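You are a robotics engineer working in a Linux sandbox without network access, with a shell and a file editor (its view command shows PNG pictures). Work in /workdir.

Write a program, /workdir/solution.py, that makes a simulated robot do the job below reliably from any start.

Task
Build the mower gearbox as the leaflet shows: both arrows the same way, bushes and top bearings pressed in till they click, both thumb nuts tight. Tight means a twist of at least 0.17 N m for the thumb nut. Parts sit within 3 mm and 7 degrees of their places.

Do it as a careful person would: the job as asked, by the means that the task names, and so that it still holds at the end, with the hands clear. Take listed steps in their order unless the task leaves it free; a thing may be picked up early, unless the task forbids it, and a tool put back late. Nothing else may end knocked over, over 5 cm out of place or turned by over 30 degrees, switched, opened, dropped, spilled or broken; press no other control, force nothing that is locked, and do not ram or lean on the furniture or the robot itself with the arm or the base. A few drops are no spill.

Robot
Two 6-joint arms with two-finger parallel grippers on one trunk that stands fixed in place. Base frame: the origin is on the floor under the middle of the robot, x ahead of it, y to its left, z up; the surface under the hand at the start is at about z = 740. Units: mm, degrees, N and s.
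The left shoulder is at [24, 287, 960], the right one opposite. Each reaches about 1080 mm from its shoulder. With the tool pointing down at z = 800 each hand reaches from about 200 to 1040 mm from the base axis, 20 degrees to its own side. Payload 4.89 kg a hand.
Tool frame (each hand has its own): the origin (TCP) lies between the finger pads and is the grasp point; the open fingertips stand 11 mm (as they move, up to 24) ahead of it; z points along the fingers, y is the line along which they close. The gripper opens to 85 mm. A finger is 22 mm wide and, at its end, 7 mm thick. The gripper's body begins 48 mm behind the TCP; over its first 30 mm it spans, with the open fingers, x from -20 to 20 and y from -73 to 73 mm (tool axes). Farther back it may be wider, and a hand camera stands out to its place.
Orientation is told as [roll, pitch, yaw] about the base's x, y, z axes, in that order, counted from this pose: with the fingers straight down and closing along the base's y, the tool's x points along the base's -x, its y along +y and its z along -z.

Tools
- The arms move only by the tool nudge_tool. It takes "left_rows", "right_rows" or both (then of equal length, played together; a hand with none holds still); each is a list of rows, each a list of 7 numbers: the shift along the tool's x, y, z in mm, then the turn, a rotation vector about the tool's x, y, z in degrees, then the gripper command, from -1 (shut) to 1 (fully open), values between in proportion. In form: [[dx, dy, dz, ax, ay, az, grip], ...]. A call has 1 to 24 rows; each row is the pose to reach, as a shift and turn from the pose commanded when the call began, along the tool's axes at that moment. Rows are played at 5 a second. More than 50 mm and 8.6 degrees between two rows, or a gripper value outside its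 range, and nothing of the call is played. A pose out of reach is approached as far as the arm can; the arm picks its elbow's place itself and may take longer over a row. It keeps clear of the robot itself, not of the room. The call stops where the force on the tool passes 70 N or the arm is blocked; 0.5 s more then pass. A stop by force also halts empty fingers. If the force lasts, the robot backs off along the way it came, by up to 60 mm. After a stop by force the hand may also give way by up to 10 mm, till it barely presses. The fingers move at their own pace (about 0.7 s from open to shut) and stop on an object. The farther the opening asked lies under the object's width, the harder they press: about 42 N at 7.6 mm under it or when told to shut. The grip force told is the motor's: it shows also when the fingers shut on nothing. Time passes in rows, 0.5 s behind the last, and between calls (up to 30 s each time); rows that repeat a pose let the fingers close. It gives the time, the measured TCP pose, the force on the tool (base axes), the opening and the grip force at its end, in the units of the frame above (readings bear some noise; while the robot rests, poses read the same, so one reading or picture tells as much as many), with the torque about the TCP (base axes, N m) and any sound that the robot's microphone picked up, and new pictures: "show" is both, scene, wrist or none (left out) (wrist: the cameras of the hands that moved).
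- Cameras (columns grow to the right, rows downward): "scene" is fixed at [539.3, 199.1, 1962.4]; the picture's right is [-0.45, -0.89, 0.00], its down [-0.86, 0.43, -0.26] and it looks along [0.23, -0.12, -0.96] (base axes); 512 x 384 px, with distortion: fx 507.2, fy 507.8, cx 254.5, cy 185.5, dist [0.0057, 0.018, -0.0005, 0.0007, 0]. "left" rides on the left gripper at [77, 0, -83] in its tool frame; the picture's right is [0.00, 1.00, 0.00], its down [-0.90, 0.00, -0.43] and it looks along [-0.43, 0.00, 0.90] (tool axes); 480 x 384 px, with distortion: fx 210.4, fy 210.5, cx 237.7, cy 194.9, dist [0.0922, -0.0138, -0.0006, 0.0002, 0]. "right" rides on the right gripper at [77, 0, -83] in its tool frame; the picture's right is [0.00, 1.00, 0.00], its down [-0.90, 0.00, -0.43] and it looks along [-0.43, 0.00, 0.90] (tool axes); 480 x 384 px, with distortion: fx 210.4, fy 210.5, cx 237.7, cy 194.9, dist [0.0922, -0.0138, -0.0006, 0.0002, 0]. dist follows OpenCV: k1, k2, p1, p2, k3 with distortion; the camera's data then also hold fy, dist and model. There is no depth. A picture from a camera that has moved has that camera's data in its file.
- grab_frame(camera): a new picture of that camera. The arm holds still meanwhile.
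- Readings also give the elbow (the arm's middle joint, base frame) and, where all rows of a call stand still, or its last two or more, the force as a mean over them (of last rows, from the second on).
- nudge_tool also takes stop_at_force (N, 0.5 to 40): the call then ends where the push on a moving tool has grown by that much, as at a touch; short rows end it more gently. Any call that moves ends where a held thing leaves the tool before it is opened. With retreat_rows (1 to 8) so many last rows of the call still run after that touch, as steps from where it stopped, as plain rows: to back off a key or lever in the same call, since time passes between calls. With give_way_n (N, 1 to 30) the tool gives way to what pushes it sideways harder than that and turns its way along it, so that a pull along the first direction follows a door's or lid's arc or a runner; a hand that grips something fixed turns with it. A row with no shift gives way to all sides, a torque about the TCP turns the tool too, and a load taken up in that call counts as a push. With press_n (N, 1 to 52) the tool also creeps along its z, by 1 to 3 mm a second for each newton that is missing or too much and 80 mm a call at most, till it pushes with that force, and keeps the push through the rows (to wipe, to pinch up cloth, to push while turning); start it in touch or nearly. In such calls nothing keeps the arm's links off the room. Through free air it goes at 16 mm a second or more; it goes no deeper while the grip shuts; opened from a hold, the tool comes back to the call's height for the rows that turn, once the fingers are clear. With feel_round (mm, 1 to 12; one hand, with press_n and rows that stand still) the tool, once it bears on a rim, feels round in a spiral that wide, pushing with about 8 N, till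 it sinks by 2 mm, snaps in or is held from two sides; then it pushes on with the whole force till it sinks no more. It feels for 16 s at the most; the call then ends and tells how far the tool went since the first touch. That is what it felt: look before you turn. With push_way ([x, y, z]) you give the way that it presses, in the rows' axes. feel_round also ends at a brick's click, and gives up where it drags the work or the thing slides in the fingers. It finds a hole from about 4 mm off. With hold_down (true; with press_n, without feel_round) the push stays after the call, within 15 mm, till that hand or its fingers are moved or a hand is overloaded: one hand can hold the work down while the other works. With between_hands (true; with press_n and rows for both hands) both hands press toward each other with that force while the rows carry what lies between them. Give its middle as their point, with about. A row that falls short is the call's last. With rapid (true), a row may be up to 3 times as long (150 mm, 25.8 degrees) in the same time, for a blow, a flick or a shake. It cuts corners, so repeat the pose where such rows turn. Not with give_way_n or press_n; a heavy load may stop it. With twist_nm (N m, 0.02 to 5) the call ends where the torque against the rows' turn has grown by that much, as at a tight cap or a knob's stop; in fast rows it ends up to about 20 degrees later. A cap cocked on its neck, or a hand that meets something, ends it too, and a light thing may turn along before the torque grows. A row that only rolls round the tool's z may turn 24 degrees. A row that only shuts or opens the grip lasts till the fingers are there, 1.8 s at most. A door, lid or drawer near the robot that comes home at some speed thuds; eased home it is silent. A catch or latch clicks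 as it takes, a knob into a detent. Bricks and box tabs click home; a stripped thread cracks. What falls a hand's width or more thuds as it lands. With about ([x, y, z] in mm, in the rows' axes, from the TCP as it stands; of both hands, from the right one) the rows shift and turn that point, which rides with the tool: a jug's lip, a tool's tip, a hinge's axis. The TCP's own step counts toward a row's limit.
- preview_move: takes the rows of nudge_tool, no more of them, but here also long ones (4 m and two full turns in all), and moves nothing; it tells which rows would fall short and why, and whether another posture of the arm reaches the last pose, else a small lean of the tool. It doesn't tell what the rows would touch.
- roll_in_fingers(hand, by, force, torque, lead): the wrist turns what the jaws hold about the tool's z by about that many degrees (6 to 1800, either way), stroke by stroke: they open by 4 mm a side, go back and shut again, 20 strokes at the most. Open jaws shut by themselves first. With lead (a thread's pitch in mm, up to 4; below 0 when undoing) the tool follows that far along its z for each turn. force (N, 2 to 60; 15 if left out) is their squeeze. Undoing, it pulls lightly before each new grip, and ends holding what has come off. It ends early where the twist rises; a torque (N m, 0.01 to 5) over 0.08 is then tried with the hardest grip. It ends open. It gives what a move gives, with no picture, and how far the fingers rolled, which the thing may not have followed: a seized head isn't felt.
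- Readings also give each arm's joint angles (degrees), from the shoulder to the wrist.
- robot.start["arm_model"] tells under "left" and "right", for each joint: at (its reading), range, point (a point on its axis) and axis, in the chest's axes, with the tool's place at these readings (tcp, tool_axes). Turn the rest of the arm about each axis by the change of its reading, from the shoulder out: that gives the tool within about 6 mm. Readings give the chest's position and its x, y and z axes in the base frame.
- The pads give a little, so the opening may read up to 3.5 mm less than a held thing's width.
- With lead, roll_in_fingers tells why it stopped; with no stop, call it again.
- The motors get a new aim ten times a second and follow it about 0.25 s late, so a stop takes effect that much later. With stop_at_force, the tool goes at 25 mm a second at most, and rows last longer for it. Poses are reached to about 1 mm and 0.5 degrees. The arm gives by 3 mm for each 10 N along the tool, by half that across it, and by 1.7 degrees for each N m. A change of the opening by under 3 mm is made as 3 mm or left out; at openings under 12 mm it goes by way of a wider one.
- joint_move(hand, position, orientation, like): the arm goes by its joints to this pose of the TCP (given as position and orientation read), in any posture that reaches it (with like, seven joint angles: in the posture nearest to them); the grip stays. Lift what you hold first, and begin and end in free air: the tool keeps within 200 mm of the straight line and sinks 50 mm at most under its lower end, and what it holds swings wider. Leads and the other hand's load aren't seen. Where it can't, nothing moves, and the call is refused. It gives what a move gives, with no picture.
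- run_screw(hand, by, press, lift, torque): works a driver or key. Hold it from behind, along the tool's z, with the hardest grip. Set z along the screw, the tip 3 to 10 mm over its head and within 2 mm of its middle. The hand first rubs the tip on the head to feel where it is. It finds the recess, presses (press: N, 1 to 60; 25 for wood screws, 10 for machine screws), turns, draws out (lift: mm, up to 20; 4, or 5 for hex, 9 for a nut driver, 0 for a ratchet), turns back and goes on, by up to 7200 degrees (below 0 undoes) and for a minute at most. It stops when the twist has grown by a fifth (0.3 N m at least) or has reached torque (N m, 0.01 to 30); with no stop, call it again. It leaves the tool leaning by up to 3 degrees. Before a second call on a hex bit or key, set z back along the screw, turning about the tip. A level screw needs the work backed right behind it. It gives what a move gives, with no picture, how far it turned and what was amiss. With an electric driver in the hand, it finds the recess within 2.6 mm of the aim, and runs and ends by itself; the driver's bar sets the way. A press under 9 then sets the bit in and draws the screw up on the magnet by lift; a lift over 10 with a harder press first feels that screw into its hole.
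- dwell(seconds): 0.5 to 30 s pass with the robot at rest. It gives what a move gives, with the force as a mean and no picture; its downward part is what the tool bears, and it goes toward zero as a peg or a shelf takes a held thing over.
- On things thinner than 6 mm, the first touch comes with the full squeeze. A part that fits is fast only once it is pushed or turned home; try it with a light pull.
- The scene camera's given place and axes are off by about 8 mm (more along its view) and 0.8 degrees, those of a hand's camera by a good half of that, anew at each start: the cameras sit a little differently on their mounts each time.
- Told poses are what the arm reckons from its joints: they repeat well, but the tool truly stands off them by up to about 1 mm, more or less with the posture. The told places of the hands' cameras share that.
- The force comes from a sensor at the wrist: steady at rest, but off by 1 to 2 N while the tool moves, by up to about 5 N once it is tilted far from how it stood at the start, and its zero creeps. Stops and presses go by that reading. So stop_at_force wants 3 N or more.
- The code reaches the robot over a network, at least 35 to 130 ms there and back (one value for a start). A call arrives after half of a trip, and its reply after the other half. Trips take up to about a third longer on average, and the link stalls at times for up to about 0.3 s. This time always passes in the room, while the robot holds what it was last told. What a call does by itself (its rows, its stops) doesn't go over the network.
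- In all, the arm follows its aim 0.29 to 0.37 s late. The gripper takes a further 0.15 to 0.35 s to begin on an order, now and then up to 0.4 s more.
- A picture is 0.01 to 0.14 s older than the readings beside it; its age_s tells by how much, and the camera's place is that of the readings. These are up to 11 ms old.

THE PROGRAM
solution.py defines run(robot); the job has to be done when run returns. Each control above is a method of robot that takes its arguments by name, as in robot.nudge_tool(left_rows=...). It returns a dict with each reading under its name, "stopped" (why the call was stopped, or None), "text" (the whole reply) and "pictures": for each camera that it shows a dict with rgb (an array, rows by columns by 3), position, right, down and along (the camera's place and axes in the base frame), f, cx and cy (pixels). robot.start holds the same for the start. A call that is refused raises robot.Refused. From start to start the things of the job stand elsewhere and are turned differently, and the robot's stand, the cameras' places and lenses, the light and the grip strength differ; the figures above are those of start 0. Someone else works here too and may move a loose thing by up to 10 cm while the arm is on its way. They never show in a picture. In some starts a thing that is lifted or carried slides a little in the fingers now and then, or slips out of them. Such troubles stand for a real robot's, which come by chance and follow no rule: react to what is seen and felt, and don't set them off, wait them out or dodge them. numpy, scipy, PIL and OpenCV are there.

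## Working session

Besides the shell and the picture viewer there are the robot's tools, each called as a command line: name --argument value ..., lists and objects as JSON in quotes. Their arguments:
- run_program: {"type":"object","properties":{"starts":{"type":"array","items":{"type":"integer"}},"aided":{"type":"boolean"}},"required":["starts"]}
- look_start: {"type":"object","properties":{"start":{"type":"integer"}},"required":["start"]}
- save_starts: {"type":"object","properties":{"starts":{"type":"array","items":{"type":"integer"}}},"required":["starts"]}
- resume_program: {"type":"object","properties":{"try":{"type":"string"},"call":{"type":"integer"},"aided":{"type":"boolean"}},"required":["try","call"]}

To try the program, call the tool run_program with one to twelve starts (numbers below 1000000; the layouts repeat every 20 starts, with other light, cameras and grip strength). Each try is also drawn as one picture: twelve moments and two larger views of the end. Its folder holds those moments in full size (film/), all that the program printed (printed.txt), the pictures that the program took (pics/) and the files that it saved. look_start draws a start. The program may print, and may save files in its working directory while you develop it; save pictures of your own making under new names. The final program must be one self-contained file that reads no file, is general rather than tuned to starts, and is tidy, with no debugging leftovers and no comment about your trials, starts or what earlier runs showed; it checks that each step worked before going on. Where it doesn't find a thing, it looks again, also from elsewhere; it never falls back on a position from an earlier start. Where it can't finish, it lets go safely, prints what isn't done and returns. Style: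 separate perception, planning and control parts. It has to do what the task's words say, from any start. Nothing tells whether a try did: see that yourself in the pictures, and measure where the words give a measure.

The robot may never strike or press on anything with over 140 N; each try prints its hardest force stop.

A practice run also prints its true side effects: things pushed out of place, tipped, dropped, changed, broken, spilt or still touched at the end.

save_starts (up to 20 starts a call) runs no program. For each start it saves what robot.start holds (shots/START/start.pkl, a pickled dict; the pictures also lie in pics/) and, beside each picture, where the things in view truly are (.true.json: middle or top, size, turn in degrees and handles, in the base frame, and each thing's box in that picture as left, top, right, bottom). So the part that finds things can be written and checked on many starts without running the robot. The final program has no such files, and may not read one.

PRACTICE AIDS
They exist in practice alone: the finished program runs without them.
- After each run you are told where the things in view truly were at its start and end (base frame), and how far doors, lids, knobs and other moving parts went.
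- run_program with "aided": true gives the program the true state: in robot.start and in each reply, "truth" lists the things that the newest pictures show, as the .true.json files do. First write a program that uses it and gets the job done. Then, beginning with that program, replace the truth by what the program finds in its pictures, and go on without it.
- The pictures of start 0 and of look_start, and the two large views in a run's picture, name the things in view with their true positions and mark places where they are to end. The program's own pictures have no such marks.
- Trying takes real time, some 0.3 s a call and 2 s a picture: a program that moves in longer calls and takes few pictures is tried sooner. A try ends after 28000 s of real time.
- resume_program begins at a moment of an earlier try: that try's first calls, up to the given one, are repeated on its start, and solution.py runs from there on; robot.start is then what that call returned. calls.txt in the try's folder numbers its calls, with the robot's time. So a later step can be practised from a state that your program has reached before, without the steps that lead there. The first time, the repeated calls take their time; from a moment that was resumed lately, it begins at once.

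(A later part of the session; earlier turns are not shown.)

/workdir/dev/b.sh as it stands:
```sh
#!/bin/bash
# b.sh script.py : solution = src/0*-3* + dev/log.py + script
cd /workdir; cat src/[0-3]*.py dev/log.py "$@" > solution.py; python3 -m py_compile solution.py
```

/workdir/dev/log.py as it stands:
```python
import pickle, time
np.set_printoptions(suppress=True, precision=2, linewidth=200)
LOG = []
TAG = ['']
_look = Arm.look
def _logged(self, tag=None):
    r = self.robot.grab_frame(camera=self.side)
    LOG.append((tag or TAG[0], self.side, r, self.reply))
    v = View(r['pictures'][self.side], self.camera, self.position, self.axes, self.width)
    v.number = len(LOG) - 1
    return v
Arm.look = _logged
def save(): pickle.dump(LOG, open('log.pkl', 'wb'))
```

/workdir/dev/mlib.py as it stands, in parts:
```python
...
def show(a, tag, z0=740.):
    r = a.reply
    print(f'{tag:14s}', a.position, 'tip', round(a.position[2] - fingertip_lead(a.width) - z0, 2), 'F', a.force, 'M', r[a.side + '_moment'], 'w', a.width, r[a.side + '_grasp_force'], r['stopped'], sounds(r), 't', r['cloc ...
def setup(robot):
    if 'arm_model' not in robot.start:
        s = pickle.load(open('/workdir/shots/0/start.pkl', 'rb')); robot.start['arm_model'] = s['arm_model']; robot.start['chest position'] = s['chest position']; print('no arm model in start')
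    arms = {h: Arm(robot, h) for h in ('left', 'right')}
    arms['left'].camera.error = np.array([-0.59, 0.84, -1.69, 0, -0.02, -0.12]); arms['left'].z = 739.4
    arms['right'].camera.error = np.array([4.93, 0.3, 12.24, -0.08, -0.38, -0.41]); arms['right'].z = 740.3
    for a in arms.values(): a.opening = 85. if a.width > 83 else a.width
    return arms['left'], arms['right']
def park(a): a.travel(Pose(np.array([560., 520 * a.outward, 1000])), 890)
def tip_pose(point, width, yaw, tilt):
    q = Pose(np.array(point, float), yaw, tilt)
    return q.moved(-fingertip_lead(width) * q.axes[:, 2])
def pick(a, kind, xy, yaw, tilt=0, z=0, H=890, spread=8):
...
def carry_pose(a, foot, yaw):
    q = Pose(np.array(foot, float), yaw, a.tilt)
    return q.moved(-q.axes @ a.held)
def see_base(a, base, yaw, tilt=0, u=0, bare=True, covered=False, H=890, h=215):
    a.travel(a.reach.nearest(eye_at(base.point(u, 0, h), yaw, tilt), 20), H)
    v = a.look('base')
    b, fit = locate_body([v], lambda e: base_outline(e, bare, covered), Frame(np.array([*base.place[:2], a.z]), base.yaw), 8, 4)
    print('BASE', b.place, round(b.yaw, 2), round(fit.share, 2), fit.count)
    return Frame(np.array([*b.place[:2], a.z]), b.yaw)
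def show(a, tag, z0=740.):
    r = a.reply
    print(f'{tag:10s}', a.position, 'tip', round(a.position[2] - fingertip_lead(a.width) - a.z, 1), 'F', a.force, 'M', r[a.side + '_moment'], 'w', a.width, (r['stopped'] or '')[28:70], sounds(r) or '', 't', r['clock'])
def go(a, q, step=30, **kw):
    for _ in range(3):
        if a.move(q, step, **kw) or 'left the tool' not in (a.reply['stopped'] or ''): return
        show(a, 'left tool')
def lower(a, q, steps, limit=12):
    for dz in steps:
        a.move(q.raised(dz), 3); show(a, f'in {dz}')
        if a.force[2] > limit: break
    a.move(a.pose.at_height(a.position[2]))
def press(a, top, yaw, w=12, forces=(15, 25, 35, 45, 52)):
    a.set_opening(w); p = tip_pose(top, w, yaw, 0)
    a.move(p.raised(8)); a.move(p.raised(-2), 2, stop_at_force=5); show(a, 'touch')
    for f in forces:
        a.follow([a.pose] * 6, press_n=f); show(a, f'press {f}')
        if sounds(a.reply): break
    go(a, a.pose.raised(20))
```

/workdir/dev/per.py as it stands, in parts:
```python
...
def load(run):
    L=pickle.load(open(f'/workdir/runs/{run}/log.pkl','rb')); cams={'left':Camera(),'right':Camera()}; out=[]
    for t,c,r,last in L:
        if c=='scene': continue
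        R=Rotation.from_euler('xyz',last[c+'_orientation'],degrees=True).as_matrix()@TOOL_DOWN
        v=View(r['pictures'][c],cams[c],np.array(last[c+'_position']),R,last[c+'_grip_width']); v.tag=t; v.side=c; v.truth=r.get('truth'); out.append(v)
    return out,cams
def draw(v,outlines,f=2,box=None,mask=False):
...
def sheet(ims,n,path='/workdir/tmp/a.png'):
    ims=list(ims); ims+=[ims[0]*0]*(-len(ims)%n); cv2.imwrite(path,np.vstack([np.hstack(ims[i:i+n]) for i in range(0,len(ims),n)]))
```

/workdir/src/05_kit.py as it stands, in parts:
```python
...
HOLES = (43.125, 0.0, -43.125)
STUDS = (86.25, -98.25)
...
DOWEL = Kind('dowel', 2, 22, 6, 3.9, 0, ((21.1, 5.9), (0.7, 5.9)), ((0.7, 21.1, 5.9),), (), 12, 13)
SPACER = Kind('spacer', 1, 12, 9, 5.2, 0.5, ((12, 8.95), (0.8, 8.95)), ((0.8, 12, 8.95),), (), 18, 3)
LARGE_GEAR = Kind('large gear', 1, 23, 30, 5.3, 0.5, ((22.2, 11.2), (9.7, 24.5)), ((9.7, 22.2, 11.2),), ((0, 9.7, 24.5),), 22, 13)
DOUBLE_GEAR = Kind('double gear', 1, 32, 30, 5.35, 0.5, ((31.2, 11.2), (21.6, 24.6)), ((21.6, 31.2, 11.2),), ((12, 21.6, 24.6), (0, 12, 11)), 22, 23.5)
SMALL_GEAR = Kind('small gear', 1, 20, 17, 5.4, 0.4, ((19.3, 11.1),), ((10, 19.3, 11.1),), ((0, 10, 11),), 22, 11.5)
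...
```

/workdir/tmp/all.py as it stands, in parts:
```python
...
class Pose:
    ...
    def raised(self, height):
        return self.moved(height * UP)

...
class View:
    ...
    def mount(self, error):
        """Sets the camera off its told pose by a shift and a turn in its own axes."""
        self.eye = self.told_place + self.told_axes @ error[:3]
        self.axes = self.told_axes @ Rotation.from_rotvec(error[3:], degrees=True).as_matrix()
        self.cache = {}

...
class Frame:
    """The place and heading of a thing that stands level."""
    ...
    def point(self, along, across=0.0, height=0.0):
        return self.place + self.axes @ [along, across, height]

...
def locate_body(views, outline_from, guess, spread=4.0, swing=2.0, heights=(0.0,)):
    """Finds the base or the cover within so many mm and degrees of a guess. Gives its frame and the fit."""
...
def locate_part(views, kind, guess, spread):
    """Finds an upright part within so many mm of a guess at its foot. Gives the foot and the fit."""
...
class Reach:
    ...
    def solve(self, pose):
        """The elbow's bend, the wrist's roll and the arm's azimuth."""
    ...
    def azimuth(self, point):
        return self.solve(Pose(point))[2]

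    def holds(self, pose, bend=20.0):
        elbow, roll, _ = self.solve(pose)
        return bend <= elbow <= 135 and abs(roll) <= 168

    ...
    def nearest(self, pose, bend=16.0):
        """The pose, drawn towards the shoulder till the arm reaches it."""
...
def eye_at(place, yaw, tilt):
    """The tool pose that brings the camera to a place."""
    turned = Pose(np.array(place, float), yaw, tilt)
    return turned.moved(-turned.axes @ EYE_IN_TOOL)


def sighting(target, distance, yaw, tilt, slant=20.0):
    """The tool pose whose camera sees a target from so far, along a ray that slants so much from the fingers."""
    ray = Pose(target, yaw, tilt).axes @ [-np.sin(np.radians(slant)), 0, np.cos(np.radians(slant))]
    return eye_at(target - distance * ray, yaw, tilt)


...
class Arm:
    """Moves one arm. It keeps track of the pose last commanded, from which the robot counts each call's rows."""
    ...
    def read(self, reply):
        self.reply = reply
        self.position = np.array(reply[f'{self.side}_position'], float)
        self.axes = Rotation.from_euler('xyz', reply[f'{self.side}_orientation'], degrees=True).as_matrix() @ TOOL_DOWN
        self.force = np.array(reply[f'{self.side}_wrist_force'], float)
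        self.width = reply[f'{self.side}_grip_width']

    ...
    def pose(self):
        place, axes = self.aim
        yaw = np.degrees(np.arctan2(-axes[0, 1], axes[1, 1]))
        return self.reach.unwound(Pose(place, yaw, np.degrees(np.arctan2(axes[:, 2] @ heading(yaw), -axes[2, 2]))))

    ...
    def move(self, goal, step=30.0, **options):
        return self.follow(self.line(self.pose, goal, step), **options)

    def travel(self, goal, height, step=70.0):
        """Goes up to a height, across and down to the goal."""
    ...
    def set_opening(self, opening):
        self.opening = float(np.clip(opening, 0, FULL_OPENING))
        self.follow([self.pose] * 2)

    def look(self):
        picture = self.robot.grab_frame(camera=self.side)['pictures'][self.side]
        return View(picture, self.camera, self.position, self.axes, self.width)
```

```bash
cd /workdir && cut -c1-200 runs/011_start0/printed.txt | head -45
```

```text
PICK bush [916.13   6.16 740.3 ] 0.69
closed     [909.2   6.3 777.6] tip 13.0 F [-0.4  0.   1. ] M [-0.03, -0.07, -0.04] w 21.6   t 154.1
lifted     [909.4   6.3 806.9] tip 42.3 F [-0.8 -0.1 -0.8] M [0.01, -0.14, -0.02] w 21.6   t 155.6
   held [-3.61  0.11 37.77] seen off [-0.22  0.22 -0.06] 0.61 35
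BASE [801.96 -27.16 740.52] 98.04 0.98 124
hover      [807.2 -63.2 798.5] tip 33.9 F [-0.4 -0.4  0.3] M [0.09, -0.06, 0.02] w 21.6   t 162.8
in -3      [807.5 -63.1 792. ] tip 27.4 F [-0.4  0.8  0.7] M [0.01, -0.1, 0.02] w 21.6   t 164.2
in -6      [807.5 -63.  789.6] tip 25.0 F [-0.7  0.5  0.4] M [-0.01, -0.12, 0.02] w 21.6   t 165.2
in -10     [807.  -62.5 786.6] tip 22.0 F [-0.3  0.2  3.4] M [0.0, -0.08, 0.01] w 21.6   t 166.4
touch      [807.8 -69.8 791.6] tip 26.9 F [-0.6 -0.1  2. ] M [0.02, -0.09, 0.01] w 12.5 ): the force on the tool changed by as muc  t 175.8
press 15   [808.6 -69.9 791.2] tip 26.5 F [-2.8  0.  14.3] M [0.03, 0.03, 0.01] w 12.5   t 177.8
press 25   [808.  -70.  790.3] tip 25.6 F [ 0.9 -0.6 20.5] M [-0.13, 0.05, -0.05] w 10.8  ['heard: snap'] t 180.4
PICK long shaft [872.69 213.05 745.4 ] 0.6
closed     [872.7 213.  845.2] tip 81.4 F [ 0.3 -0.7 -0.1] M [0.07, 0.03, 0.02] w 10.1   t 193.4
lifted     [872.8 213.  875.5] tip 111.7 F [ 1.   0.2 -0.5] M [-0.02, 0.13, 0.0] w 10.1   t 195.2
   held [ 0.13 -0.01 99.8 ] seen off [-2.96  0.15  0.01] 0.58 21
BASE [802.13 -28.21 740.27] 98.1 0.97 134
hover      [795.5  14.8 868.4] tip 104.6 F [ 0.3 -0.2 -0.2] M [0.02, 0.02, 0.03] w 10.1   t 202.7
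in -1      [795.4  14.9 864.4] tip 100.6 F [ 0.1 -0.2  0.3] M [0.02, 0.02, 0.04] w 10.1   t 204.1
in -3      [795.5  14.9 862.5] tip 98.7 F [0.8 0.  0.4] M [0.05, 0.08, 0.05] w 10.1   t 205.1
in -6      [795.7  15.  858.9] tip 95.1 F [ 0.2 -0.6 -0.3] M [0.16, -0.05, 0.01] w 10.1   t 206.3
in -12     [795.5  15.  853.1] tip 89.3 F [ 0.7 -0.1  0.1] M [0.05, 0.06, 0.04] w 10.1   t 207.5
in -17     [795.7  15.1 848.8] tip 85.0 F [ 0.3 -1.1  0.2] M [0.16, -0.01, 0.03] w 10.1   t 208.7
in -20     [795.7  15.2 846. ] tip 82.2 F [0.3 0.1 1. ] M [0.0, 0.04, 0.04] w 10.1   t 209.9
in -23     [795.7  14.9 846. ] tip 82.2 F [0.4 1.7 7.1] M [0.15, 0.14, 0.03] w 10.1   t 211.1
in -26     [796.  15. 846.] tip 82.2 F [-1.   1.3 13. ] M [0.09, 0.17, 0.05] w 10.1   t 212.3
PICK short shaft [892.05 177.96 745.4 ] 0.55
closed     [892.2 177.9 825.7] tip 61.9 F [ 0.  -0.1  0.4] M [0.01, -0.01, 0.04] w 10.1   t 224.9
lifted     [892.  178.  855.7] tip 91.9 F [ 0.4 -0.1 -0.5] M [-0.01, 0.05, 0.01] w 10.1   t 226.6
   held [-0.12 -0.04 80.3 ] seen off [0.19 0.4  0.  ] 0.6 18
BASE [802.35 -28.27 740.09] 98.11 1.0 138
hover      [802.2 -28.8 849.2] tip 85.4 F [ 0.1 -0.3 -0.3] M [0.04, 0.0, 0.03] w 10.1   t 234.4
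in -1      [802.  -29.  844.8] tip 81.0 F [ 0.3  0.4 -0.2] M [-0.06, 0.04, 0.04] w 10.1   t 235.7
in -3      [802.6 -28.  842.5] tip 78.7 F [ 0.1 -0.2 -0.1] M [0.03, 0.01, 0.03] w 10.1   t 236.7
in -6      [802.7 -28.2 840.2] tip 76.4 F [-0.5  0.  -0.7] M [-0.01, -0.07, 0.04] w 10.1   t 237.7
in -12     [802.5 -28.  833.5] tip 69.7 F [0.5 0.  0.1] M [-0.01, 0.06, 0.05] w 10.1   t 239.1
in -17     [802.6 -28.1 828.8] tip 65.0 F [ 0.2 -0.3 -0.2] M [0.04, 0.02, 0.03] w 10.1   t 240.3
in -20     [802.6 -28.2 826.7] tip 62.9 F [ 0.9 -0.9  1.5] M [0.14, 0.09, 0.03] w 10.1   t 241.5
in -23     [802.6 -28.2 826.7] tip 62.9 F [-0.3 -0.1  7.8] M [0.14, 0.17, 0.02] w 10.1   t 242.7
in -26     [802.9 -28.7 826.6] tip 62.8 F [-1.1  1.3 19. ] M [0.14, 0.15, 0.03] w 10.1   t 244.1
PICK short shaft [911.75 143.28 745.4 ] 0.57
closed     [911.7 142.9 825.8] tip 62.0 F [ 0.9 -0.7 -0.5] M [0.11, 0.08, 0.03] w 10.1   t 257.0
lifted     [911.8 142.9 856.1] tip 92.3 F [ 0.2 -0.6 -0.3] M [0.07, 0.03, 0.02] w 10.1   t 258.7
   held [-0.45 -0.23 80.4 ] seen off [-3.7   0.27 -0.01] 0.56 15
BASE [801.99 -28.17 739.8 ] 98.03 0.99 137
```

```bash
cd /workdir && cat > dev/m2.py <<'E'
def run(robot):
    L, R = setup(robot)
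    base = Frame(np.array([802., -27.8, L.z]), 98.06); Y = base.yaw - 180
    az = L.reach.azimuth(np.array([979, 263, 760.]))
    L.opening = 28; L.travel(L.reach.nearest(eye_at([979, 263, 897], az + 160, -14)), 900)
    v = L.look('dowel')
    p, fit = locate_part([v], DOWEL, np.array([979, 262.5, L.z]), 5); print(p, fit.share)
    xy = (979, 262.5) if fit.share > .4 else (1040, 256)
    tilt = next(t for t in range(-10, -60, -2) if L.reach.holds(tip_pose([*xy, 800], 12, az + 165, t), 18)); print('tilt', tilt)
    pick(L, DOWEL, xy, az + 165, tilt, H=900)
    q = carry_pose(L, [780, 330, L.z], az + 165); L.travel(q.raised(8), 860); L.move(q.raised(-3), 2, stop_at_force=4); show(L, 'set'); L.set_opening(28); go(L, L.pose.raised(30))
    pick(L, DOWEL, (780, 330), 0, 0, H=850)
    def put(kind, u, top, steps, limit=10):
        nonlocal base
        base = see_base(L, base, base.yaw, bare=False, H=930, h=290)
        q = carry_pose(L, base.point(u, 0, top), base.yaw)
        L.travel(q.raised(12), 930); L.move(q.raised(3), 5); show(L, 'hover'); L.look('hover')
        lower(L, q, steps, limit); L.look('in'); L.set_opening(kind.grip_width + 12); go(L, q.raised(15)); L.look('done')
    put(DOWEL, STUDS[1], 87, (-2, -6, -30, -68, -72, -78, -82))
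    pick(L, SPACER, (620, 156), 0, H=930); put(SPACER, HOLES[0], 101, (-2, -6, -30, -70, -74, -77))
    pick(L, LARGE_GEAR, (759, 595), 0, H=930); put(LARGE_GEAR, HOLES[2], 81, (-2, -6, -30, -50, -54, -57))
    pick(L, DOUBLE_GEAR, (716.5, 453), 0, H=930); put(DOUBLE_GEAR, HOLES[1], 81, (-2, -6, -30, -42, -45, -48, -51, -54, -57))
    pick(L, SMALL_GEAR, (633.5, 339), 0, H=930); put(SMALL_GEAR, HOLES[0], 101, (-2, -6, -30, -50, -53, -56, -59, -62, -65))
    for yaw, tilt in ((0, 15), (-30, 25), (base.yaw, 0)):
        L.travel(L.reach.nearest(sighting(base.point(0, 0, 40), 190, yaw, tilt)), 900); L.look('gears')
    save()
E
dev/b.sh dev/mlib.py dev/m2.py; tail -1 runs/011_start0/calls.txt
```

```text
206 280.8 s nudge_tool
```

resume_program --try "011_start0" --call 206

```text
start 0: the program crashed; ended at 338 s after 39 calls; force stops 0; side effects: none; picture: runs/012_start0/film.png
truly, at the start (base frame, mm): gearbox base middle [877.0, -93.0, 783.0], turned 3.0 degrees; long shaft middle [873.0, 214.0, 793.0], turned -61.0 degrees; short shaft middle [893.0, 179.0, 783.0], turned -61.0 degrees; short shaft middle [912.0, 144.0, 783.0], turned -61.0 degrees; gear spacer middle [620.0, 157.0, 746.0], turned -111.0 degrees; large gear middle [759.0, 596.0, 752.0], turned -103.0 degrees; double gear middle [717.0, 454.0, 756.0], turned 126.0 degrees; small gear middle [634.0, 340.0, 750.0], turned 124.0 degrees; gearbox cover middle [918.0, -306.0, 768.0], turned 166.0 degrees; hollow dowel middle [719.0, 308.0, 751.0], turned -96.0 degrees; hollow dowel middle [979.0, 263.0, 751.0], turned -133.0 degrees; belt pulley middle [744.0, -326.0, 751.0], turned -168.0 degrees; bronze bush middle [916.0, 6.0, 749.0], turned -116.0 degrees; bronze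 bush middle [645.0, 90.0, 749.0], turned 92.0 degrees; bronze bush middle [741.0, 119.0, 749.0], turned 80.0 degrees; top bearing middle [736.0, -237.0, 748.0], turned 147.0 degrees
truly, at the end (base frame, mm): gearbox base middle [803.0, -33.0, 783.0], turned -82.0 degrees; long shaft middle [796.0, 16.0, 794.0], turned -82.0 degrees; short shaft middle [803.0, -27.0, 784.0], turned -82.0 degrees; short shaft middle [808.0, -70.0, 784.0], turned -82.0 degrees; gear spacer middle [620.0, 157.0, 746.0], turned -111.0 degrees; large gear middle [759.0, 596.0, 752.0], turned -103.0 degrees; double gear middle [717.0, 454.0, 756.0], turned 126.0 degrees; gearbox cover middle [918.0, -306.0, 768.0], turned 166.0 degrees; hollow dowel middle [805.0, -120.0, 769.0], turned -50.0 degrees; belt pulley middle [744.0, -326.0, 751.0], turned -168.0 degrees; bronze bush middle [808.0, -69.0, 757.0], turned 164.0 degrees; bronze bush middle [796.0, 16.0, 757.0], turned 93.0 degrees; bronze bush middle [802.0, -27.0, 758.0], turned 80.0 degrees; top bearing middle [736.0, -237.0, 748.0], turned 147.0 degrees; top bearing middle [952.0, 58.0, 748.0], turned 83.0 degrees; top bearing middle [614.0, -170.0, 748.0], turned -7.0 degrees
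[977.5 267.  739.4] 0.0
tilt -20
PICK dowel [1039.74  255.75  739.4 ] 0.65
closed     [1031.5  258.3  778.8] tip 15.0 F [-0.4 -0.1  0.7] M [0.04, -0.04, 0.04] w 12.0   t 293.1
lifted     [1031.5  258.   809.1] tip 45.3 F [-0.5  0.  -0.6] M [-0.01, -0.11, 0.01] w 12.0   t 294.8
   held [-5.51  0.22 39.95] seen off [-1.02 -0.56 -0.38] 0.31 12
set        [772.1 332.5 778.8] tip 15.0 F [-0.9  0.1  0.8] M [-0.01, -0.15, 0.02] w 12.0 : the force on the tool changed by as much  t 300.1
PICK dowel [780.79 330.43 739.4 ] 0.5
closed     [781.  330.3 776.6] tip 12.8 F [-0.2 -0.4  0.7] M [0.06, -0.04, 0.04] w 11.5   t 312.5
lifted     [781.  330.3 806.1] tip 42.3 F [ 0.8 -0.4  0.3] M [0.06, 0.11, 0.0] w 11.5   t 314.3
   held [ 0.21 -0.   37.2 ] seen off [-0.05  0.23  0.  ] 0.74 25
BASE [802.27 -28.05 739.84] 98.06 0.99 137
hover      [ 800.9 -114.6  871.2] tip 107.4 F [-0.3 -0.6  1.4] M [0.06, -0.05, 0.03] w 11.5   t 321.3
in -2      [ 801.6 -114.4  870.2] tip 106.4 F [ 0.2 -0.3  0.9] M [0.03, 0.02, 0.02] w 11.5   t 322.6
in -6      [ 802.  -114.9  868.1] tip 104.3 F [ 0.1 -0.5  0.1] M [0.07, 0.01, 0.03] w 11.5   t 323.8
in -30     [ 803.4 -115.7  859.6] tip 95.8 F [ 0.2 -0.6  0.4] M [0.08, 0.05, 0.04] w 11.5   t 325.4
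in -68     [ 806.9 -118.7  850.4] tip 86.6 F [-11.9   8.3  38.6] M [0.01, 0.06, 0.03] w 11.5   t 328.6
Traceback (most recent call last):
  File "solution.py", line 851, in run
    pick(L, SPACER, (620, 156), 0, H=930); put(SPACER, HOLES[0], 101, (-2, -6, -30, -70, -74, -77))
    ~~~~^^^^^^^^^^^^^^^^^^^^^^^^^^^^^^^^^
  File "solution.py", line 789, in pick
    a.travel(a.reach.nearest(eye_at(foot + (kind.height + 135) * UP, yaw, tilt), 20), H)
    ~~~~~~~~^^^^^^^^^^^^^^^^^^^^^^^^^^^^^^^^^^^^^^^^^^^^^^^^^^^^^^^^^^^^^^^^^^^^^^^^^^^^
  File "solution.py", line 746, in travel
    raise Setback(f'the {self.side} arm was held up on its way')
<run_path>.Setback: the left arm was held up on its way
```

```bash
cd /workdir && cut -c1-170 runs/012_start0/printed.txt | head -50
```

```text
[977.5 267.  739.4] 0.0
tilt -20
PICK dowel [1039.74  255.75  739.4 ] 0.65
closed     [1031.5  258.3  778.8] tip 15.0 F [-0.4 -0.1  0.7] M [0.04, -0.04, 0.04] w 12.0   t 293.1
lifted     [1031.5  258.   809.1] tip 45.3 F [-0.5  0.  -0.6] M [-0.01, -0.11, 0.01] w 12.0   t 294.8
   held [-5.51  0.22 39.95] seen off [-1.02 -0.56 -0.38] 0.31 12
set        [772.1 332.5 778.8] tip 15.0 F [-0.9  0.1  0.8] M [-0.01, -0.15, 0.02] w 12.0 : the force on the tool changed by as much  t 300.1
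PICK dowel [780.79 330.43 739.4 ] 0.5
closed     [781.  330.3 776.6] tip 12.8 F [-0.2 -0.4  0.7] M [0.06, -0.04, 0.04] w 11.5   t 312.5
lifted     [781.  330.3 806.1] tip 42.3 F [ 0.8 -0.4  0.3] M [0.06, 0.11, 0.0] w 11.5   t 314.3
   held [ 0.21 -0.   37.2 ] seen off [-0.05  0.23  0.  ] 0.74 25
BASE [802.27 -28.05 739.84] 98.06 0.99 137
hover      [ 800.9 -114.6  871.2] tip 107.4 F [-0.3 -0.6  1.4] M [0.06, -0.05, 0.03] w 11.5   t 321.3
in -2      [ 801.6 -114.4  870.2] tip 106.4 F [ 0.2 -0.3  0.9] M [0.03, 0.02, 0.02] w 11.5   t 322.6
in -6      [ 802.  -114.9  868.1] tip 104.3 F [ 0.1 -0.5  0.1] M [0.07, 0.01, 0.03] w 11.5   t 323.8
in -30     [ 803.4 -115.7  859.6] tip 95.8 F [ 0.2 -0.6  0.4] M [0.08, 0.05, 0.04] w 11.5   t 325.4
in -68     [ 806.9 -118.7  850.4] tip 86.6 F [-11.9   8.3  38.6] M [0.01, 0.06, 0.03] w 11.5   t 328.6
Traceback (most recent call last):
  File "solution.py", line 851, in run
    pick(L, SPACER, (620, 156), 0, H=930); put(SPACER, HOLES[0], 101, (-2, -6, -30, -70, -74, -77))
    ~~~~^^^^^^^^^^^^^^^^^^^^^^^^^^^^^^^^^
  File "solution.py", line 789, in pick
    a.travel(a.reach.nearest(eye_at(foot + (kind.height + 135) * UP, yaw, tilt), 20), H)
    ~~~~~~~~^^^^^^^^^^^^^^^^^^^^^^^^^^^^^^^^^^^^^^^^^^^^^^^^^^^^^^^^^^^^^^^^^^^^^^^^^^^^
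  File "solution.py", line 746, in travel
    raise Setback(f'the {self.side} arm was held up on its way')
<run_path>.Setback: the left arm was held up on its way
```

```bash
cd /workdir && awk '$2>292 && $2<303' runs/012_start0/calls.txt
```

```text
214 293.1 s nudge_tool
215 293.2 s grab_frame
216 294.8 s nudge_tool
217 294.9 s grab_frame
218 298.1 s nudge_tool
219 300.1 s nudge_tool
220 301.9 s nudge_tool
221 302.9 s nudge_tool
```

```bash
cd /workdir && cat > dev/m2.py <<'E'
def run(robot):
    L, R = setup(robot); L.opening = 0; L.tilt = -20; L.held = np.array([-5.51, 0, 39.95])
    base = Frame(np.array([802., -27.8, L.z]), 98.06); Y = base.yaw - 180
    q = carry_pose(L, [680, -10, L.z], L.pose.yaw - 20); L.travel(q.raised(8), 900); L.move(q.raised(-3), 2, stop_at_force=4); show(L, 'set'); L.set_opening(28); go(L, L.pose.raised(30)); park(L)
    def put(a, kind, u, top, steps, limit=10):
        nonlocal base
        base = see_base(a, base, base.yaw, bare=False, H=930, h=290)
        q = carry_pose(a, base.point(u, 0, top), base.yaw); assert a.reach.holds(q.raised(12))
        a.travel(q.raised(12), 930); a.move(q.raised(3), 5); show(a, 'hover'); a.look('hover')
        lower(a, q, steps, limit); a.look('in'); a.set_opening(kind.grip_width + 12); go(a, q.raised(15)); a.look('done')
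    pick(R, DOWEL, (680, -10), 0, 0, H=890)
    put(R, DOWEL, STUDS[1], 87, (-2, -6, -68, -72, -78, -82)); park(R)
    pick(L, SPACER, (620, 156), 0, H=930); put(L, SPACER, HOLES[0], 101, (-2, -6, -70, -74, -77))
    pick(L, LARGE_GEAR, (759, 595), 0, H=930); put(L, LARGE_GEAR, HOLES[2], 81, (-2, -6, -50, -54, -57))
    pick(L, DOUBLE_GEAR, (716.5, 453), 0, H=930); put(L, DOUBLE_GEAR, HOLES[1], 81, (-2, -6, -42, -45, -48, -51, -54, -57))
    pick(L, SMALL_GEAR, (633.5, 339), 0, H=930); put(L, SMALL_GEAR, HOLES[0], 101, (-2, -6, -50, -53, -56, -59, -62, -65))
    for yaw, tilt in ((0, 15), (-30, 25), (base.yaw, 0)):
        L.travel(L.reach.nearest(sighting(base.point(0, 0, 40), 190, yaw, tilt)), 900); L.look('gears')
    save()
E
dev/b.sh dev/mlib.py dev/m2.py
```

```text
(no output)
```

resume_program --try "012_start0" --call 216

```text
start 0: the program ran to its end; ended at 481 s after 138 calls; force stops 0; side effects: none; picture: runs/013_start0/film.png
truly, at the start (base frame, mm): gearbox base middle [877.0, -93.0, 783.0], turned 3.0 degrees; long shaft middle [873.0, 214.0, 793.0], turned -61.0 degrees; short shaft middle [893.0, 179.0, 783.0], turned -61.0 degrees; short shaft middle [912.0, 144.0, 783.0], turned -61.0 degrees; gear spacer middle [620.0, 157.0, 746.0], turned -111.0 degrees; large gear middle [759.0, 596.0, 752.0], turned -103.0 degrees; double gear middle [717.0, 454.0, 756.0], turned 126.0 degrees; small gear middle [634.0, 340.0, 750.0], turned 124.0 degrees; gearbox cover middle [918.0, -306.0, 768.0], turned 166.0 degrees; hollow dowel middle [719.0, 308.0, 751.0], turned -96.0 degrees; hollow dowel middle [979.0, 263.0, 751.0], turned -133.0 degrees; belt pulley middle [744.0, -326.0, 751.0], turned -168.0 degrees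; bronze bush middle [916.0, 6.0, 749.0], turned -116.0 degrees; bronze bush middle [645.0, 90.0, 749.0], turned 92.0 degrees; bronze bush middle [741.0, 119.0, 749.0], turned 80.0 degrees; top bearing middle [736.0, -237.0, 748.0], turned 147.0 degrees
truly, at the end (base frame, mm): gearbox base middle [803.0, -33.0, 783.0], turned -82.0 degrees; long shaft middle [796.0, 15.0, 794.0], turned -82.0 degrees; short shaft middle [802.0, -27.0, 784.0], turned -79.0 degrees; short shaft middle [809.0, -70.0, 784.0], turned -91.0 degrees; large gear middle [809.0, -70.0, 778.0], turned -7.0 degrees; double gear middle [802.0, -28.0, 783.0], turned -131.0 degrees; small gear middle [796.0, 15.0, 788.0], turned -138.0 degrees; gearbox cover middle [918.0, -306.0, 768.0], turned 166.0 degrees; hollow dowel middle [816.0, -124.0, 758.0], turned -53.0 degrees; belt pulley middle [744.0, -326.0, 751.0], turned -168.0 degrees; top bearing middle [736.0, -237.0, 748.0], turned 147.0 degrees; top bearing middle [952.0, 58.0, 748.0], turned 83.0 degrees; top bearing middle [614.0, -170.0, 748.0], turned -7.0 degrees; thumb nut middle [667.0, -88.0, 747.0], turned 48.0 degrees; thumb nut middle [694.0, 27.0, 747.0], turned -71.0 degrees; shaft rack middle [893.0, 179.0, 754.0], turned -61.0 degrees
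.5 -0.9] M [0.03, 0.07, 0.04] w 21.6   t 399.6
in -57     [808.4 -70.2 802.3] tip 38.6 F [-0.4  1.   3.7] M [-0.03, 0.09, 0.04] w 21.6   t 400.6
PICK double gear [716.94 452.82 739.4 ] 0.72
closed     [716.8 452.6 786.9] tip 23.3 F [ 0.4 -0.1  1. ] M [0.09, 0.04, 0.02] w 22.3   t 414.7
lifted     [716.3 452.5 816.4] tip 52.8 F [ 1.2 -0.1 -2. ] M [0.0, 0.16, 0.02] w 22.3   t 416.4
   held [ 0.02  0.22 47.5 ] seen off [ 0.45 -0.56 -0.  ] 0.64 44
BASE [802.13 -28.26 739.5 ] 98.07 0.99 137
hover      [801.2 -28.5 871.3] tip 107.7 F [ 0.5 -0.3 -1.8] M [0.03, 0.06, 0.05] w 22.3   t 423.1
in -2      [801.9 -27.7 866.3] tip 102.7 F [ 0.1 -0.7 -2.3] M [0.07, 0.0, 0.02] w 22.3   t 424.4
in -6      [801.4 -28.8 862.3] tip 98.7 F [ 0.2 -0.4 -1.9] M [0.06, 0.02, 0.02] w 22.3   t 425.6
in -42     [801.8 -28.4 826.7] tip 63.1 F [ 0.5  0.  -1.2] M [0.06, 0.03, 0.04] w 22.3   t 429.0
in -45     [802.  -28.3 823.5] tip 59.9 F [ 0.9 -0.5 -1.7] M [0.13, 0.08, 0.03] w 22.3   t 430.2
in -48     [801.9 -28.1 822. ] tip 58.4 F [-0.1  0.5  2.4] M [0.05, 0.02, 0.04] w 22.3   t 431.4
in -51     [801.9 -27.6 821.5] tip 57.9 F [-0.8  2.6  8. ] M [0.04, 0.04, 0.04] w 22.3   t 432.6
in -54     [802.3 -26.5 818.8] tip 55.2 F [-4.7  9.  17.7] M [0.0, 0.19, -0.05] w 22.3  ['heard: pop'] t 434.0
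PICK small gear [632.96 339.14 739.4 ] 0.47
closed     [633.2 339.2 775.3] tip 11.7 F [ 0.3 -0.3 -0.2] M [0.02, 0.01, 0.03] w 22.3   t 448.7
lifted     [633.1 339.1 805. ] tip 41.4 F [ 0.1 -0.1 -0.8] M [0.0, 0.01, 0.0] w 22.3   t 450.2
   held [ 0.37 -0.   35.9 ] seen off [ 0.09 -0.07  0.  ] 0.8 33
BASE [802.18 -28.08 739.88] 98.06 1.0 138
hover      [796.   14.6 879.3] tip 115.7 F [ 0.1 -0.7  0. ] M [0.08, 0.01, 0.03] w 22.3   t 456.6
in -2      [795.9  14.5 874.3] tip 110.7 F [ 1.  -0.2  0.1] M [0.02, 0.14, 0.03] w 22.3   t 457.9
in -6      [796.4  15.6 870.4] tip 106.8 F [ 0.1  0.5 -0.5] M [-0.08, 0.01, 0.03] w 22.3   t 459.1
in -50     [796.1  14.9 826.3] tip 62.7 F [ 0.2 -0.7 -0.1] M [0.09, 0.03, 0.04] w 22.3   t 462.9
in -53     [795.8  15.  823.1] tip 59.5 F [ 0.4  0.2 -0.5] M [-0.04, 0.04, 0.02] w 22.3   t 464.1
in -56     [796.2  15.  819.8] tip 56.2 F [ 0.1 -0.1  0.2] M [0.0, 0.0, 0.01] w 22.3   t 465.1
in -59     [796.1  15.1 816.9] tip 53.3 F [ 0.9 -0.3 -0.4] M [0.03, 0.12, 0.01] w 22.3   t 466.1
in -62     [795.7  14.9 814.4] tip 50.8 F [ 0.4 -0.5 -0.5] M [0.05, 0.07, 0.02] w 22.3   t 467.1
in -65     [795.8  15.  813.5] tip 49.9 F [-0.3  0.   3.4] M [0.05, 0.11, 0.02] w 22.3   t 468.3
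```

```bash
cd /workdir && cut -c1-150 runs/013_start0/printed.txt | head -36
```

```text
set        [673.   -3.9 778.7] tip 14.9 F [-0.2 -0.3  1.2] M [0.05, -0.03, 0.06] w 12.0 : the force on the tool changed by as much  t 301.3
PICK dowel [679.8   -7.89 740.3 ] 0.47
closed     [680.   -7.6 777.7] tip 13.0 F [-0.7 -0.2  0.8] M [0.02, -0.1, 0.01] w 12.0   t 315.7
lifted     [679.9  -7.6 807.7] tip 43.0 F [-0.7 -0.1 -0.2] M [0.0, -0.09, -0.02] w 12.0   t 317.2
   held [ 0.2  -0.36 37.4 ] seen off [-0.86  0.56  0.  ] 0.83 34
BASE [802.32 -27.42 740.88] 98.06 0.99 133
hover      [ 816.1 -125.   868.5] tip 103.8 F [-0.8  0.3  0.7] M [-0.05, -0.12, 0.01] w 12.0   t 323.9
in -2      [ 816.  -125.   862.9] tip 98.2 F [-0.9 -0.1  0.4] M [0.01, -0.13, 0.0] w 12.0   t 325.2
in -6      [ 816.1 -124.9  858.9] tip 94.2 F [-0.5  0.3  0.7] M [-0.05, -0.08, -0.01] w 12.0   t 326.4
in -68     [ 816.1 -124.9  797.4] tip 32.7 F [-0.1  0.6  0.4] M [-0.07, -0.06, 0.01] w 12.0   t 331.4
in -72     [ 816.3 -125.   792.6] tip 27.9 F [-0.3  0.8  0.6] M [-0.08, -0.04, 0.0] w 12.0   t 332.6
in -78     [ 816.3 -124.9  786.7] tip 22.0 F [-0.7  0.2  0.4] M [-0.02, -0.09, 0.01] w 12.0   t 333.8
in -82     [ 816.6 -124.3  784.7] tip 20.0 F [-1.9 -1.6  4.3] M [-0.09, 0.04, 0.01] w 12.0   t 335.0
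PICK spacer [619.96 156.37 739.4 ] 1.0
closed     [619.8 156.3 766.6] tip 2.9 F [ 0.7 -0.6  0.2] M [0.09, 0.08, 0.04] w 17.3   t 351.2
lifted     [619.9 156.  796.4] tip 32.7 F [ 0.6  0.3 -0.2] M [-0.05, 0.08, 0.01] w 17.3   t 353.0
   held [-0.12  0.02 27.2 ] seen off [ 0.46 -0.51 -0.  ] 0.82 37
BASE [802.23 -28.3  740.15] 98.07 0.99 136
hover      [796.1  14.6 871. ] tip 107.3 F [-0.1 -0.3  0.5] M [0.03, -0.01, 0.04] w 17.3   t 359.2
in -2      [796.2  14.5 865.5] tip 101.8 F [-0.3  0.2  0.6] M [-0.01, -0.04, 0.03] w 17.3   t 360.5
in -6      [796.1  14.7 862. ] tip 98.3 F [-0.3 -0.6  0.4] M [0.07, -0.05, 0.02] w 17.3   t 361.7
in -70     [796.2  14.8 797.6] tip 33.9 F [0.5 0.5 0.7] M [-0.06, 0.08, 0.03] w 17.3   t 366.9
in -74     [796.2  14.9 793.9] tip 30.2 F [0.3 0.  0.4] M [0.03, 0.05, 0.04] w 17.3   t 368.1
in -77     [796.2  14.7 792.7] tip 29.0 F [0.2 1.9 5.3] M [0.14, 0.09, 0.02] w 17.3   t 369.3
PICK large gear [759.1  594.98 739.4 ] 0.74
closed     [759.9 595.2 775.9] tip 12.2 F [-0.8 -0.4  0.3] M [0.11, -0.11, 0.03] w 21.6   t 383.4
lifted     [759.8 594.9 806.7] tip 43.0 F [ 0.4 -0.5 -1.9] M [0.04, 0.05, 0.01] w 21.6   t 385.1
   held [ 0.8  -0.16 36.5 ] seen off [ 0.54 -0.14  0.  ] 0.69 46
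BASE [802.03 -28.36 740.09] 98.05 0.96 133
hover      [808.3 -70.3 859.4] tip 95.7 F [-0.1  0.6 -1.7] M [-0.09, -0.03, 0.05] w 21.6   t 392.1
in -2      [808.3 -70.5 854.5] tip 90.8 F [ 0.7  0.1 -1.1] M [0.0, 0.09, 0.03] w 21.6   t 393.4
in -6      [808.4 -70.1 850.4] tip 86.7 F [-0.2 -0.5 -1.9] M [0.07, -0.02, 0.04] w 21.6   t 394.6
in -50     [808.4 -70.6 807. ] tip 43.3 F [ 1.  -0.3 -1.5] M [0.07, 0.1, 0.03] w 21.6   t 398.4
in -54     [808.4 -70.3 802.6] tip 38.9 F [ 0.5  0.5 -0.9] M [0.03, 0.07, 0.04] w 21.6   t 399.6
in -57     [808.4 -70.2 802.3] tip 38.6 F [-0.4  1.   3.7] M [-0.03, 0.09, 0.04] w 21.6   t 400.6
PICK double gear [716.94 452.82 739.4 ] 0.72
```

```bash
cd /workdir && cat > tmp/v5.py <<'E'
exec(open('/workdir/dev/per.py').read())
ims=[]
V,cams=load('013_start0')
for v in V:
    if v.tag=='gears':
        v.mount(np.array([-0.59, 0.84, -1.69, 0, -0.02, -0.12]))
        ims.append(draw(v,[],2.6,((802,-28,785),120))[130:500])
ins=[v for v in V if v.tag in('in','done')]
for v in ins[-6:]:
    ims.append(cv2.resize(v.rgb[130:272,118:358,::-1],(624,370),interpolation=cv2.INTER_CUBIC))
sheet(ims[:3]+[ims[5],ims[6],ims[8]],2)
E
python3 tmp/v5.py
```

```text
(no output)
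```

View /workdir/tmp/a.png

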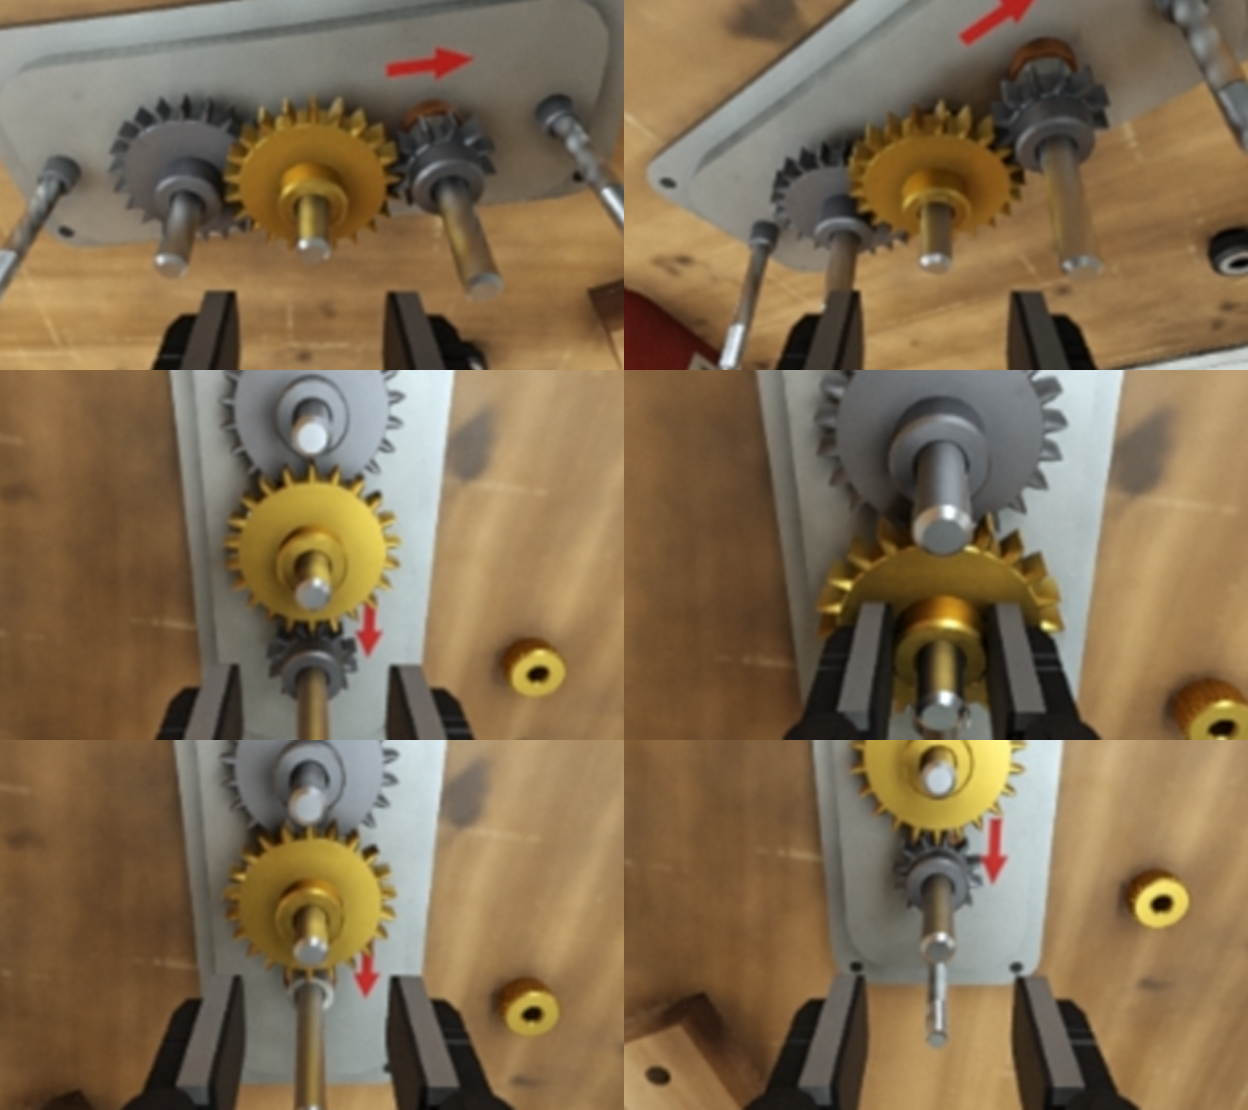

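```bash
cd /workdir && cat > dev/m2.py <<'E'
def run(robot):
    L, R = setup(robot)
    base = Frame(np.array([802.2, -28.1, L.z]), 98.06); Y = base.yaw - 180
    L.set_opening(13)
    for u, top in ((HOLES[2], 49), (HOLES[1], 58), (HOLES[0], 58)):
        L.travel(tip_pose(base.point(u, 0, 110), 13, base.yaw, 0), 900)
        press(L, base.point(u, 0, top), base.yaw, 13, (20, 35, 50))
    park(L)
    cover = Frame(np.array([918 - 5.8, -306 + 1.5, R.z]), 166 + 180)
    R.opening = 62
    R.travel(R.reach.nearest(eye_at(cover.point(-6, 0, 240), 166, -5)), 900)
    cover, fit = locate_body([R.look('cover')], cover_outline, cover, 15, 4); print(cover, fit.share)
    q = tip_pose(cover.point(-6, 0, 46), 42, cover.yaw - 180, 0); print(R.reach.solve(q.raised(50)))
    R.travel(q.raised(20), 880); R.move(q, 5, stop_at_force=6); R.set_opening(0); show(R, 'closed'); R.look('grasped cover')
    R.move(q.raised(45), 10); show(R, 'lifted'); R.look('held cover')
    base = Frame(np.array([802.2, -27.3, R.z]), 98.06)
    q = tip_pose(base.point(-6, 0, 18 + 46), 42, base.yaw - 180, 0); print(R.reach.solve(q.raised(100)))
    R.travel(q.raised(100), 930, 40); show(R, 'hover'); v = R.look('hover cover')
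    lower(R, q, (85, 72, 66, 60, 40, 20, 13, 10, 7, 4, 1, -1, -3), 6); R.look('in')
    R.set_opening(60); go(R, q.raised(60)); R.look('done')
    save()
E
dev/b.sh dev/mlib.py dev/m2.py; tail -1 runs/013_start0/calls.txt
```

```text
354 481.2 s grab_frame
```

resume_program --try "013_start0" --call 354

```text
start 0: the program crashed; ended at 524 s after 23 calls; force stops 0; side effects: none; picture: runs/014_start0/film.png
truly, at the start (base frame, mm): gearbox base middle [877.0, -93.0, 783.0], turned 3.0 degrees; long shaft middle [873.0, 214.0, 793.0], turned -61.0 degrees; short shaft middle [893.0, 179.0, 783.0], turned -61.0 degrees; short shaft middle [912.0, 144.0, 783.0], turned -61.0 degrees; gear spacer middle [620.0, 157.0, 746.0], turned -111.0 degrees; large gear middle [759.0, 596.0, 752.0], turned -103.0 degrees; double gear middle [717.0, 454.0, 756.0], turned 126.0 degrees; small gear middle [634.0, 340.0, 750.0], turned 124.0 degrees; gearbox cover middle [918.0, -306.0, 768.0], turned 166.0 degrees; hollow dowel middle [719.0, 308.0, 751.0], turned -96.0 degrees; hollow dowel middle [979.0, 263.0, 751.0], turned -133.0 degrees; belt pulley middle [744.0, -326.0, 751.0], turned -168.0 degrees; bronze bush middle [916.0, 6.0, 749.0], turned -116.0 degrees; bronze bush middle [645.0, 90.0, 749.0], turned 92.0 degrees; bronze bush middle [741.0, 119.0, 749.0], turned 80.0 degrees; top bearing middle [736.0, -237.0, 748.0], turned 147.0 degrees
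truly, at the end (base frame, mm): gearbox base middle [803.0, -33.0, 783.0], turned -82.0 degrees; long shaft middle [797.0, 14.0, 794.0], turned -81.0 degrees; short shaft middle [803.0, -28.0, 784.0], turned -84.0 degrees; short shaft middle [809.0, -70.0, 784.0], turned -86.0 degrees; large gear middle [809.0, -70.0, 778.0], turned -7.0 degrees; double gear middle [803.0, -28.0, 782.0], turned -132.0 degrees; small gear middle [796.0, 14.0, 788.0], turned -141.0 degrees; gearbox cover middle [918.0, -306.0, 768.0], turned 166.0 degrees; hollow dowel middle [816.0, -124.0, 758.0], turned -53.0 degrees; belt pulley middle [744.0, -326.0, 751.0], turned -168.0 degrees; top bearing middle [736.0, -237.0, 748.0], turned 147.0 degrees; top bearing middle [952.0, 58.0, 748.0], turned 83.0 degrees; top bearing middle [614.0, -170.0, 748.0], turned -7.0 degrees; thumb nut middle [667.0, -88.0, 747.0], turned 48.0 degrees; thumb nut middle [694.0, 27.0, 747.0], turned -71.0 degrees
touch      [808.2 -70.7 813.1] tip 49.3 F [ 0.7 -0.6  4.2] M [0.1, 0.14, 0.02] w 13.2   t 491.5
press 20   [808.5 -70.5 813. ] tip 49.2 F [-3.9  2.2 20.5] M [0.18, 0.37, 0.02] w 13.7  ['heard: snap'] t 493.5
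touch      [802.5 -28.6 823.3] tip 59.5 F [0.  0.  1.1] M [0.01, -0.01, 0.04] w 13.2 : the force on the tool changed by as much  t 501.2
press 20   [803.  -29.1 823.1] tip 59.3 F [-2.5  1.  20.5] M [0.01, 0.17, 0.05] w 13.2   t 503.2
press 35   [803.1 -28.7 822. ] tip 58.2 F [-5.3  3.5 34.2] M [0.03, 0.3, 0.02] w 13.7  ['heard: snap'] t 505.2
touch      [795.9  14.5 821.9] tip 58.1 F [ 0.6 -0.2  1.9] M [0.03, 0.09, 0.03] w 13.2 : the force on the tool changed by as much  t 512.8
press 20   [796.6  14.  821.6] tip 57.8 F [-1.6  0.8 18.9] M [0.07, 0.18, 0.04] w 13.2   t 514.8
press 35   [797.3  13.5 821.5] tip 57.7 F [-4.   1.9 35.1] M [0.09, 0.33, 0.02] w 13.9   t 516.8
press 50   [798.4  14.3 821.4] tip 57.6 F [-2.8  2.1 50.2] M [0.15, 0.53, 0.03] w 12.5   t 519.6
Traceback (most recent call last):
  File "solution.py", line 839, in run
    park(L)
    ~~~~^^^
  File "solution.py", line 783, in park
    def park(a): a.travel(Pose(np.array([560., 520 * a.outward, 1000])), 890)
                 ~~~~~~~~^^^^^^^^^^^^^^^^^^^^^^^^^^^^^^^^^^^^^^^^^^^^^^^^^^^^
  File "solution.py", line 746, in travel
    raise Setback(f'the {self.side} arm was held up on its way')
<run_path>.Setback: the left arm was held up on its way
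```

```bash
cd /workdir && cut -c1-170 runs/014_start0/printed.txt | head -18
```

```text
touch      [808.2 -70.7 813.1] tip 49.3 F [ 0.7 -0.6  4.2] M [0.1, 0.14, 0.02] w 13.2   t 491.5
press 20   [808.5 -70.5 813. ] tip 49.2 F [-3.9  2.2 20.5] M [0.18, 0.37, 0.02] w 13.7  ['heard: snap'] t 493.5
touch      [802.5 -28.6 823.3] tip 59.5 F [0.  0.  1.1] M [0.01, -0.01, 0.04] w 13.2 : the force on the tool changed by as much  t 501.2
press 20   [803.  -29.1 823.1] tip 59.3 F [-2.5  1.  20.5] M [0.01, 0.17, 0.05] w 13.2   t 503.2
press 35   [803.1 -28.7 822. ] tip 58.2 F [-5.3  3.5 34.2] M [0.03, 0.3, 0.02] w 13.7  ['heard: snap'] t 505.2
touch      [795.9  14.5 821.9] tip 58.1 F [ 0.6 -0.2  1.9] M [0.03, 0.09, 0.03] w 13.2 : the force on the tool changed by as much  t 512.8
press 20   [796.6  14.  821.6] tip 57.8 F [-1.6  0.8 18.9] M [0.07, 0.18, 0.04] w 13.2   t 514.8
press 35   [797.3  13.5 821.5] tip 57.7 F [-4.   1.9 35.1] M [0.09, 0.33, 0.02] w 13.9   t 516.8
press 50   [798.4  14.3 821.4] tip 57.6 F [-2.8  2.1 50.2] M [0.15, 0.53, 0.03] w 12.5   t 519.6
Traceback (most recent call last):
  File "solution.py", line 839, in run
    park(L)
    ~~~~^^^
  File "solution.py", line 783, in park
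```

```bash
cd /workdir
python3 - <<'E'
s=open('/workdir/dev/log.py').read()
s+='''
_read = Arm.read
def _noted(self, reply):
    _read(self, reply)
    if 'heard' in reply['text'] or (reply.get('stopped') and 'as was asked' not in reply['stopped']):
        print('   !!', self.side, reply['clock'], self.position, self.force, [l for l in reply['text'].split('\\n') if 'heard' in l], (reply.get('stopped') or '')[:110])
Arm.read = _noted
'''
open('/workdir/dev/log.py','w').write(s)
s=open('/workdir/dev/m2.py').read()
a=s.index("    L.set_opening(13)"); b=s.index("    park(L)")
s=s[:a]+"    go(L, L.pose.raised(50))\n"+s[b:]
open('/workdir/dev/m2.py','w').write(s)
E
dev/b.sh dev/mlib.py dev/m2.py; tail -3 runs/014_start0/calls.txt
```

```text
375 519.6 s nudge_tool
376 520.8 s nudge_tool
377 524.2 s nudge_tool
```

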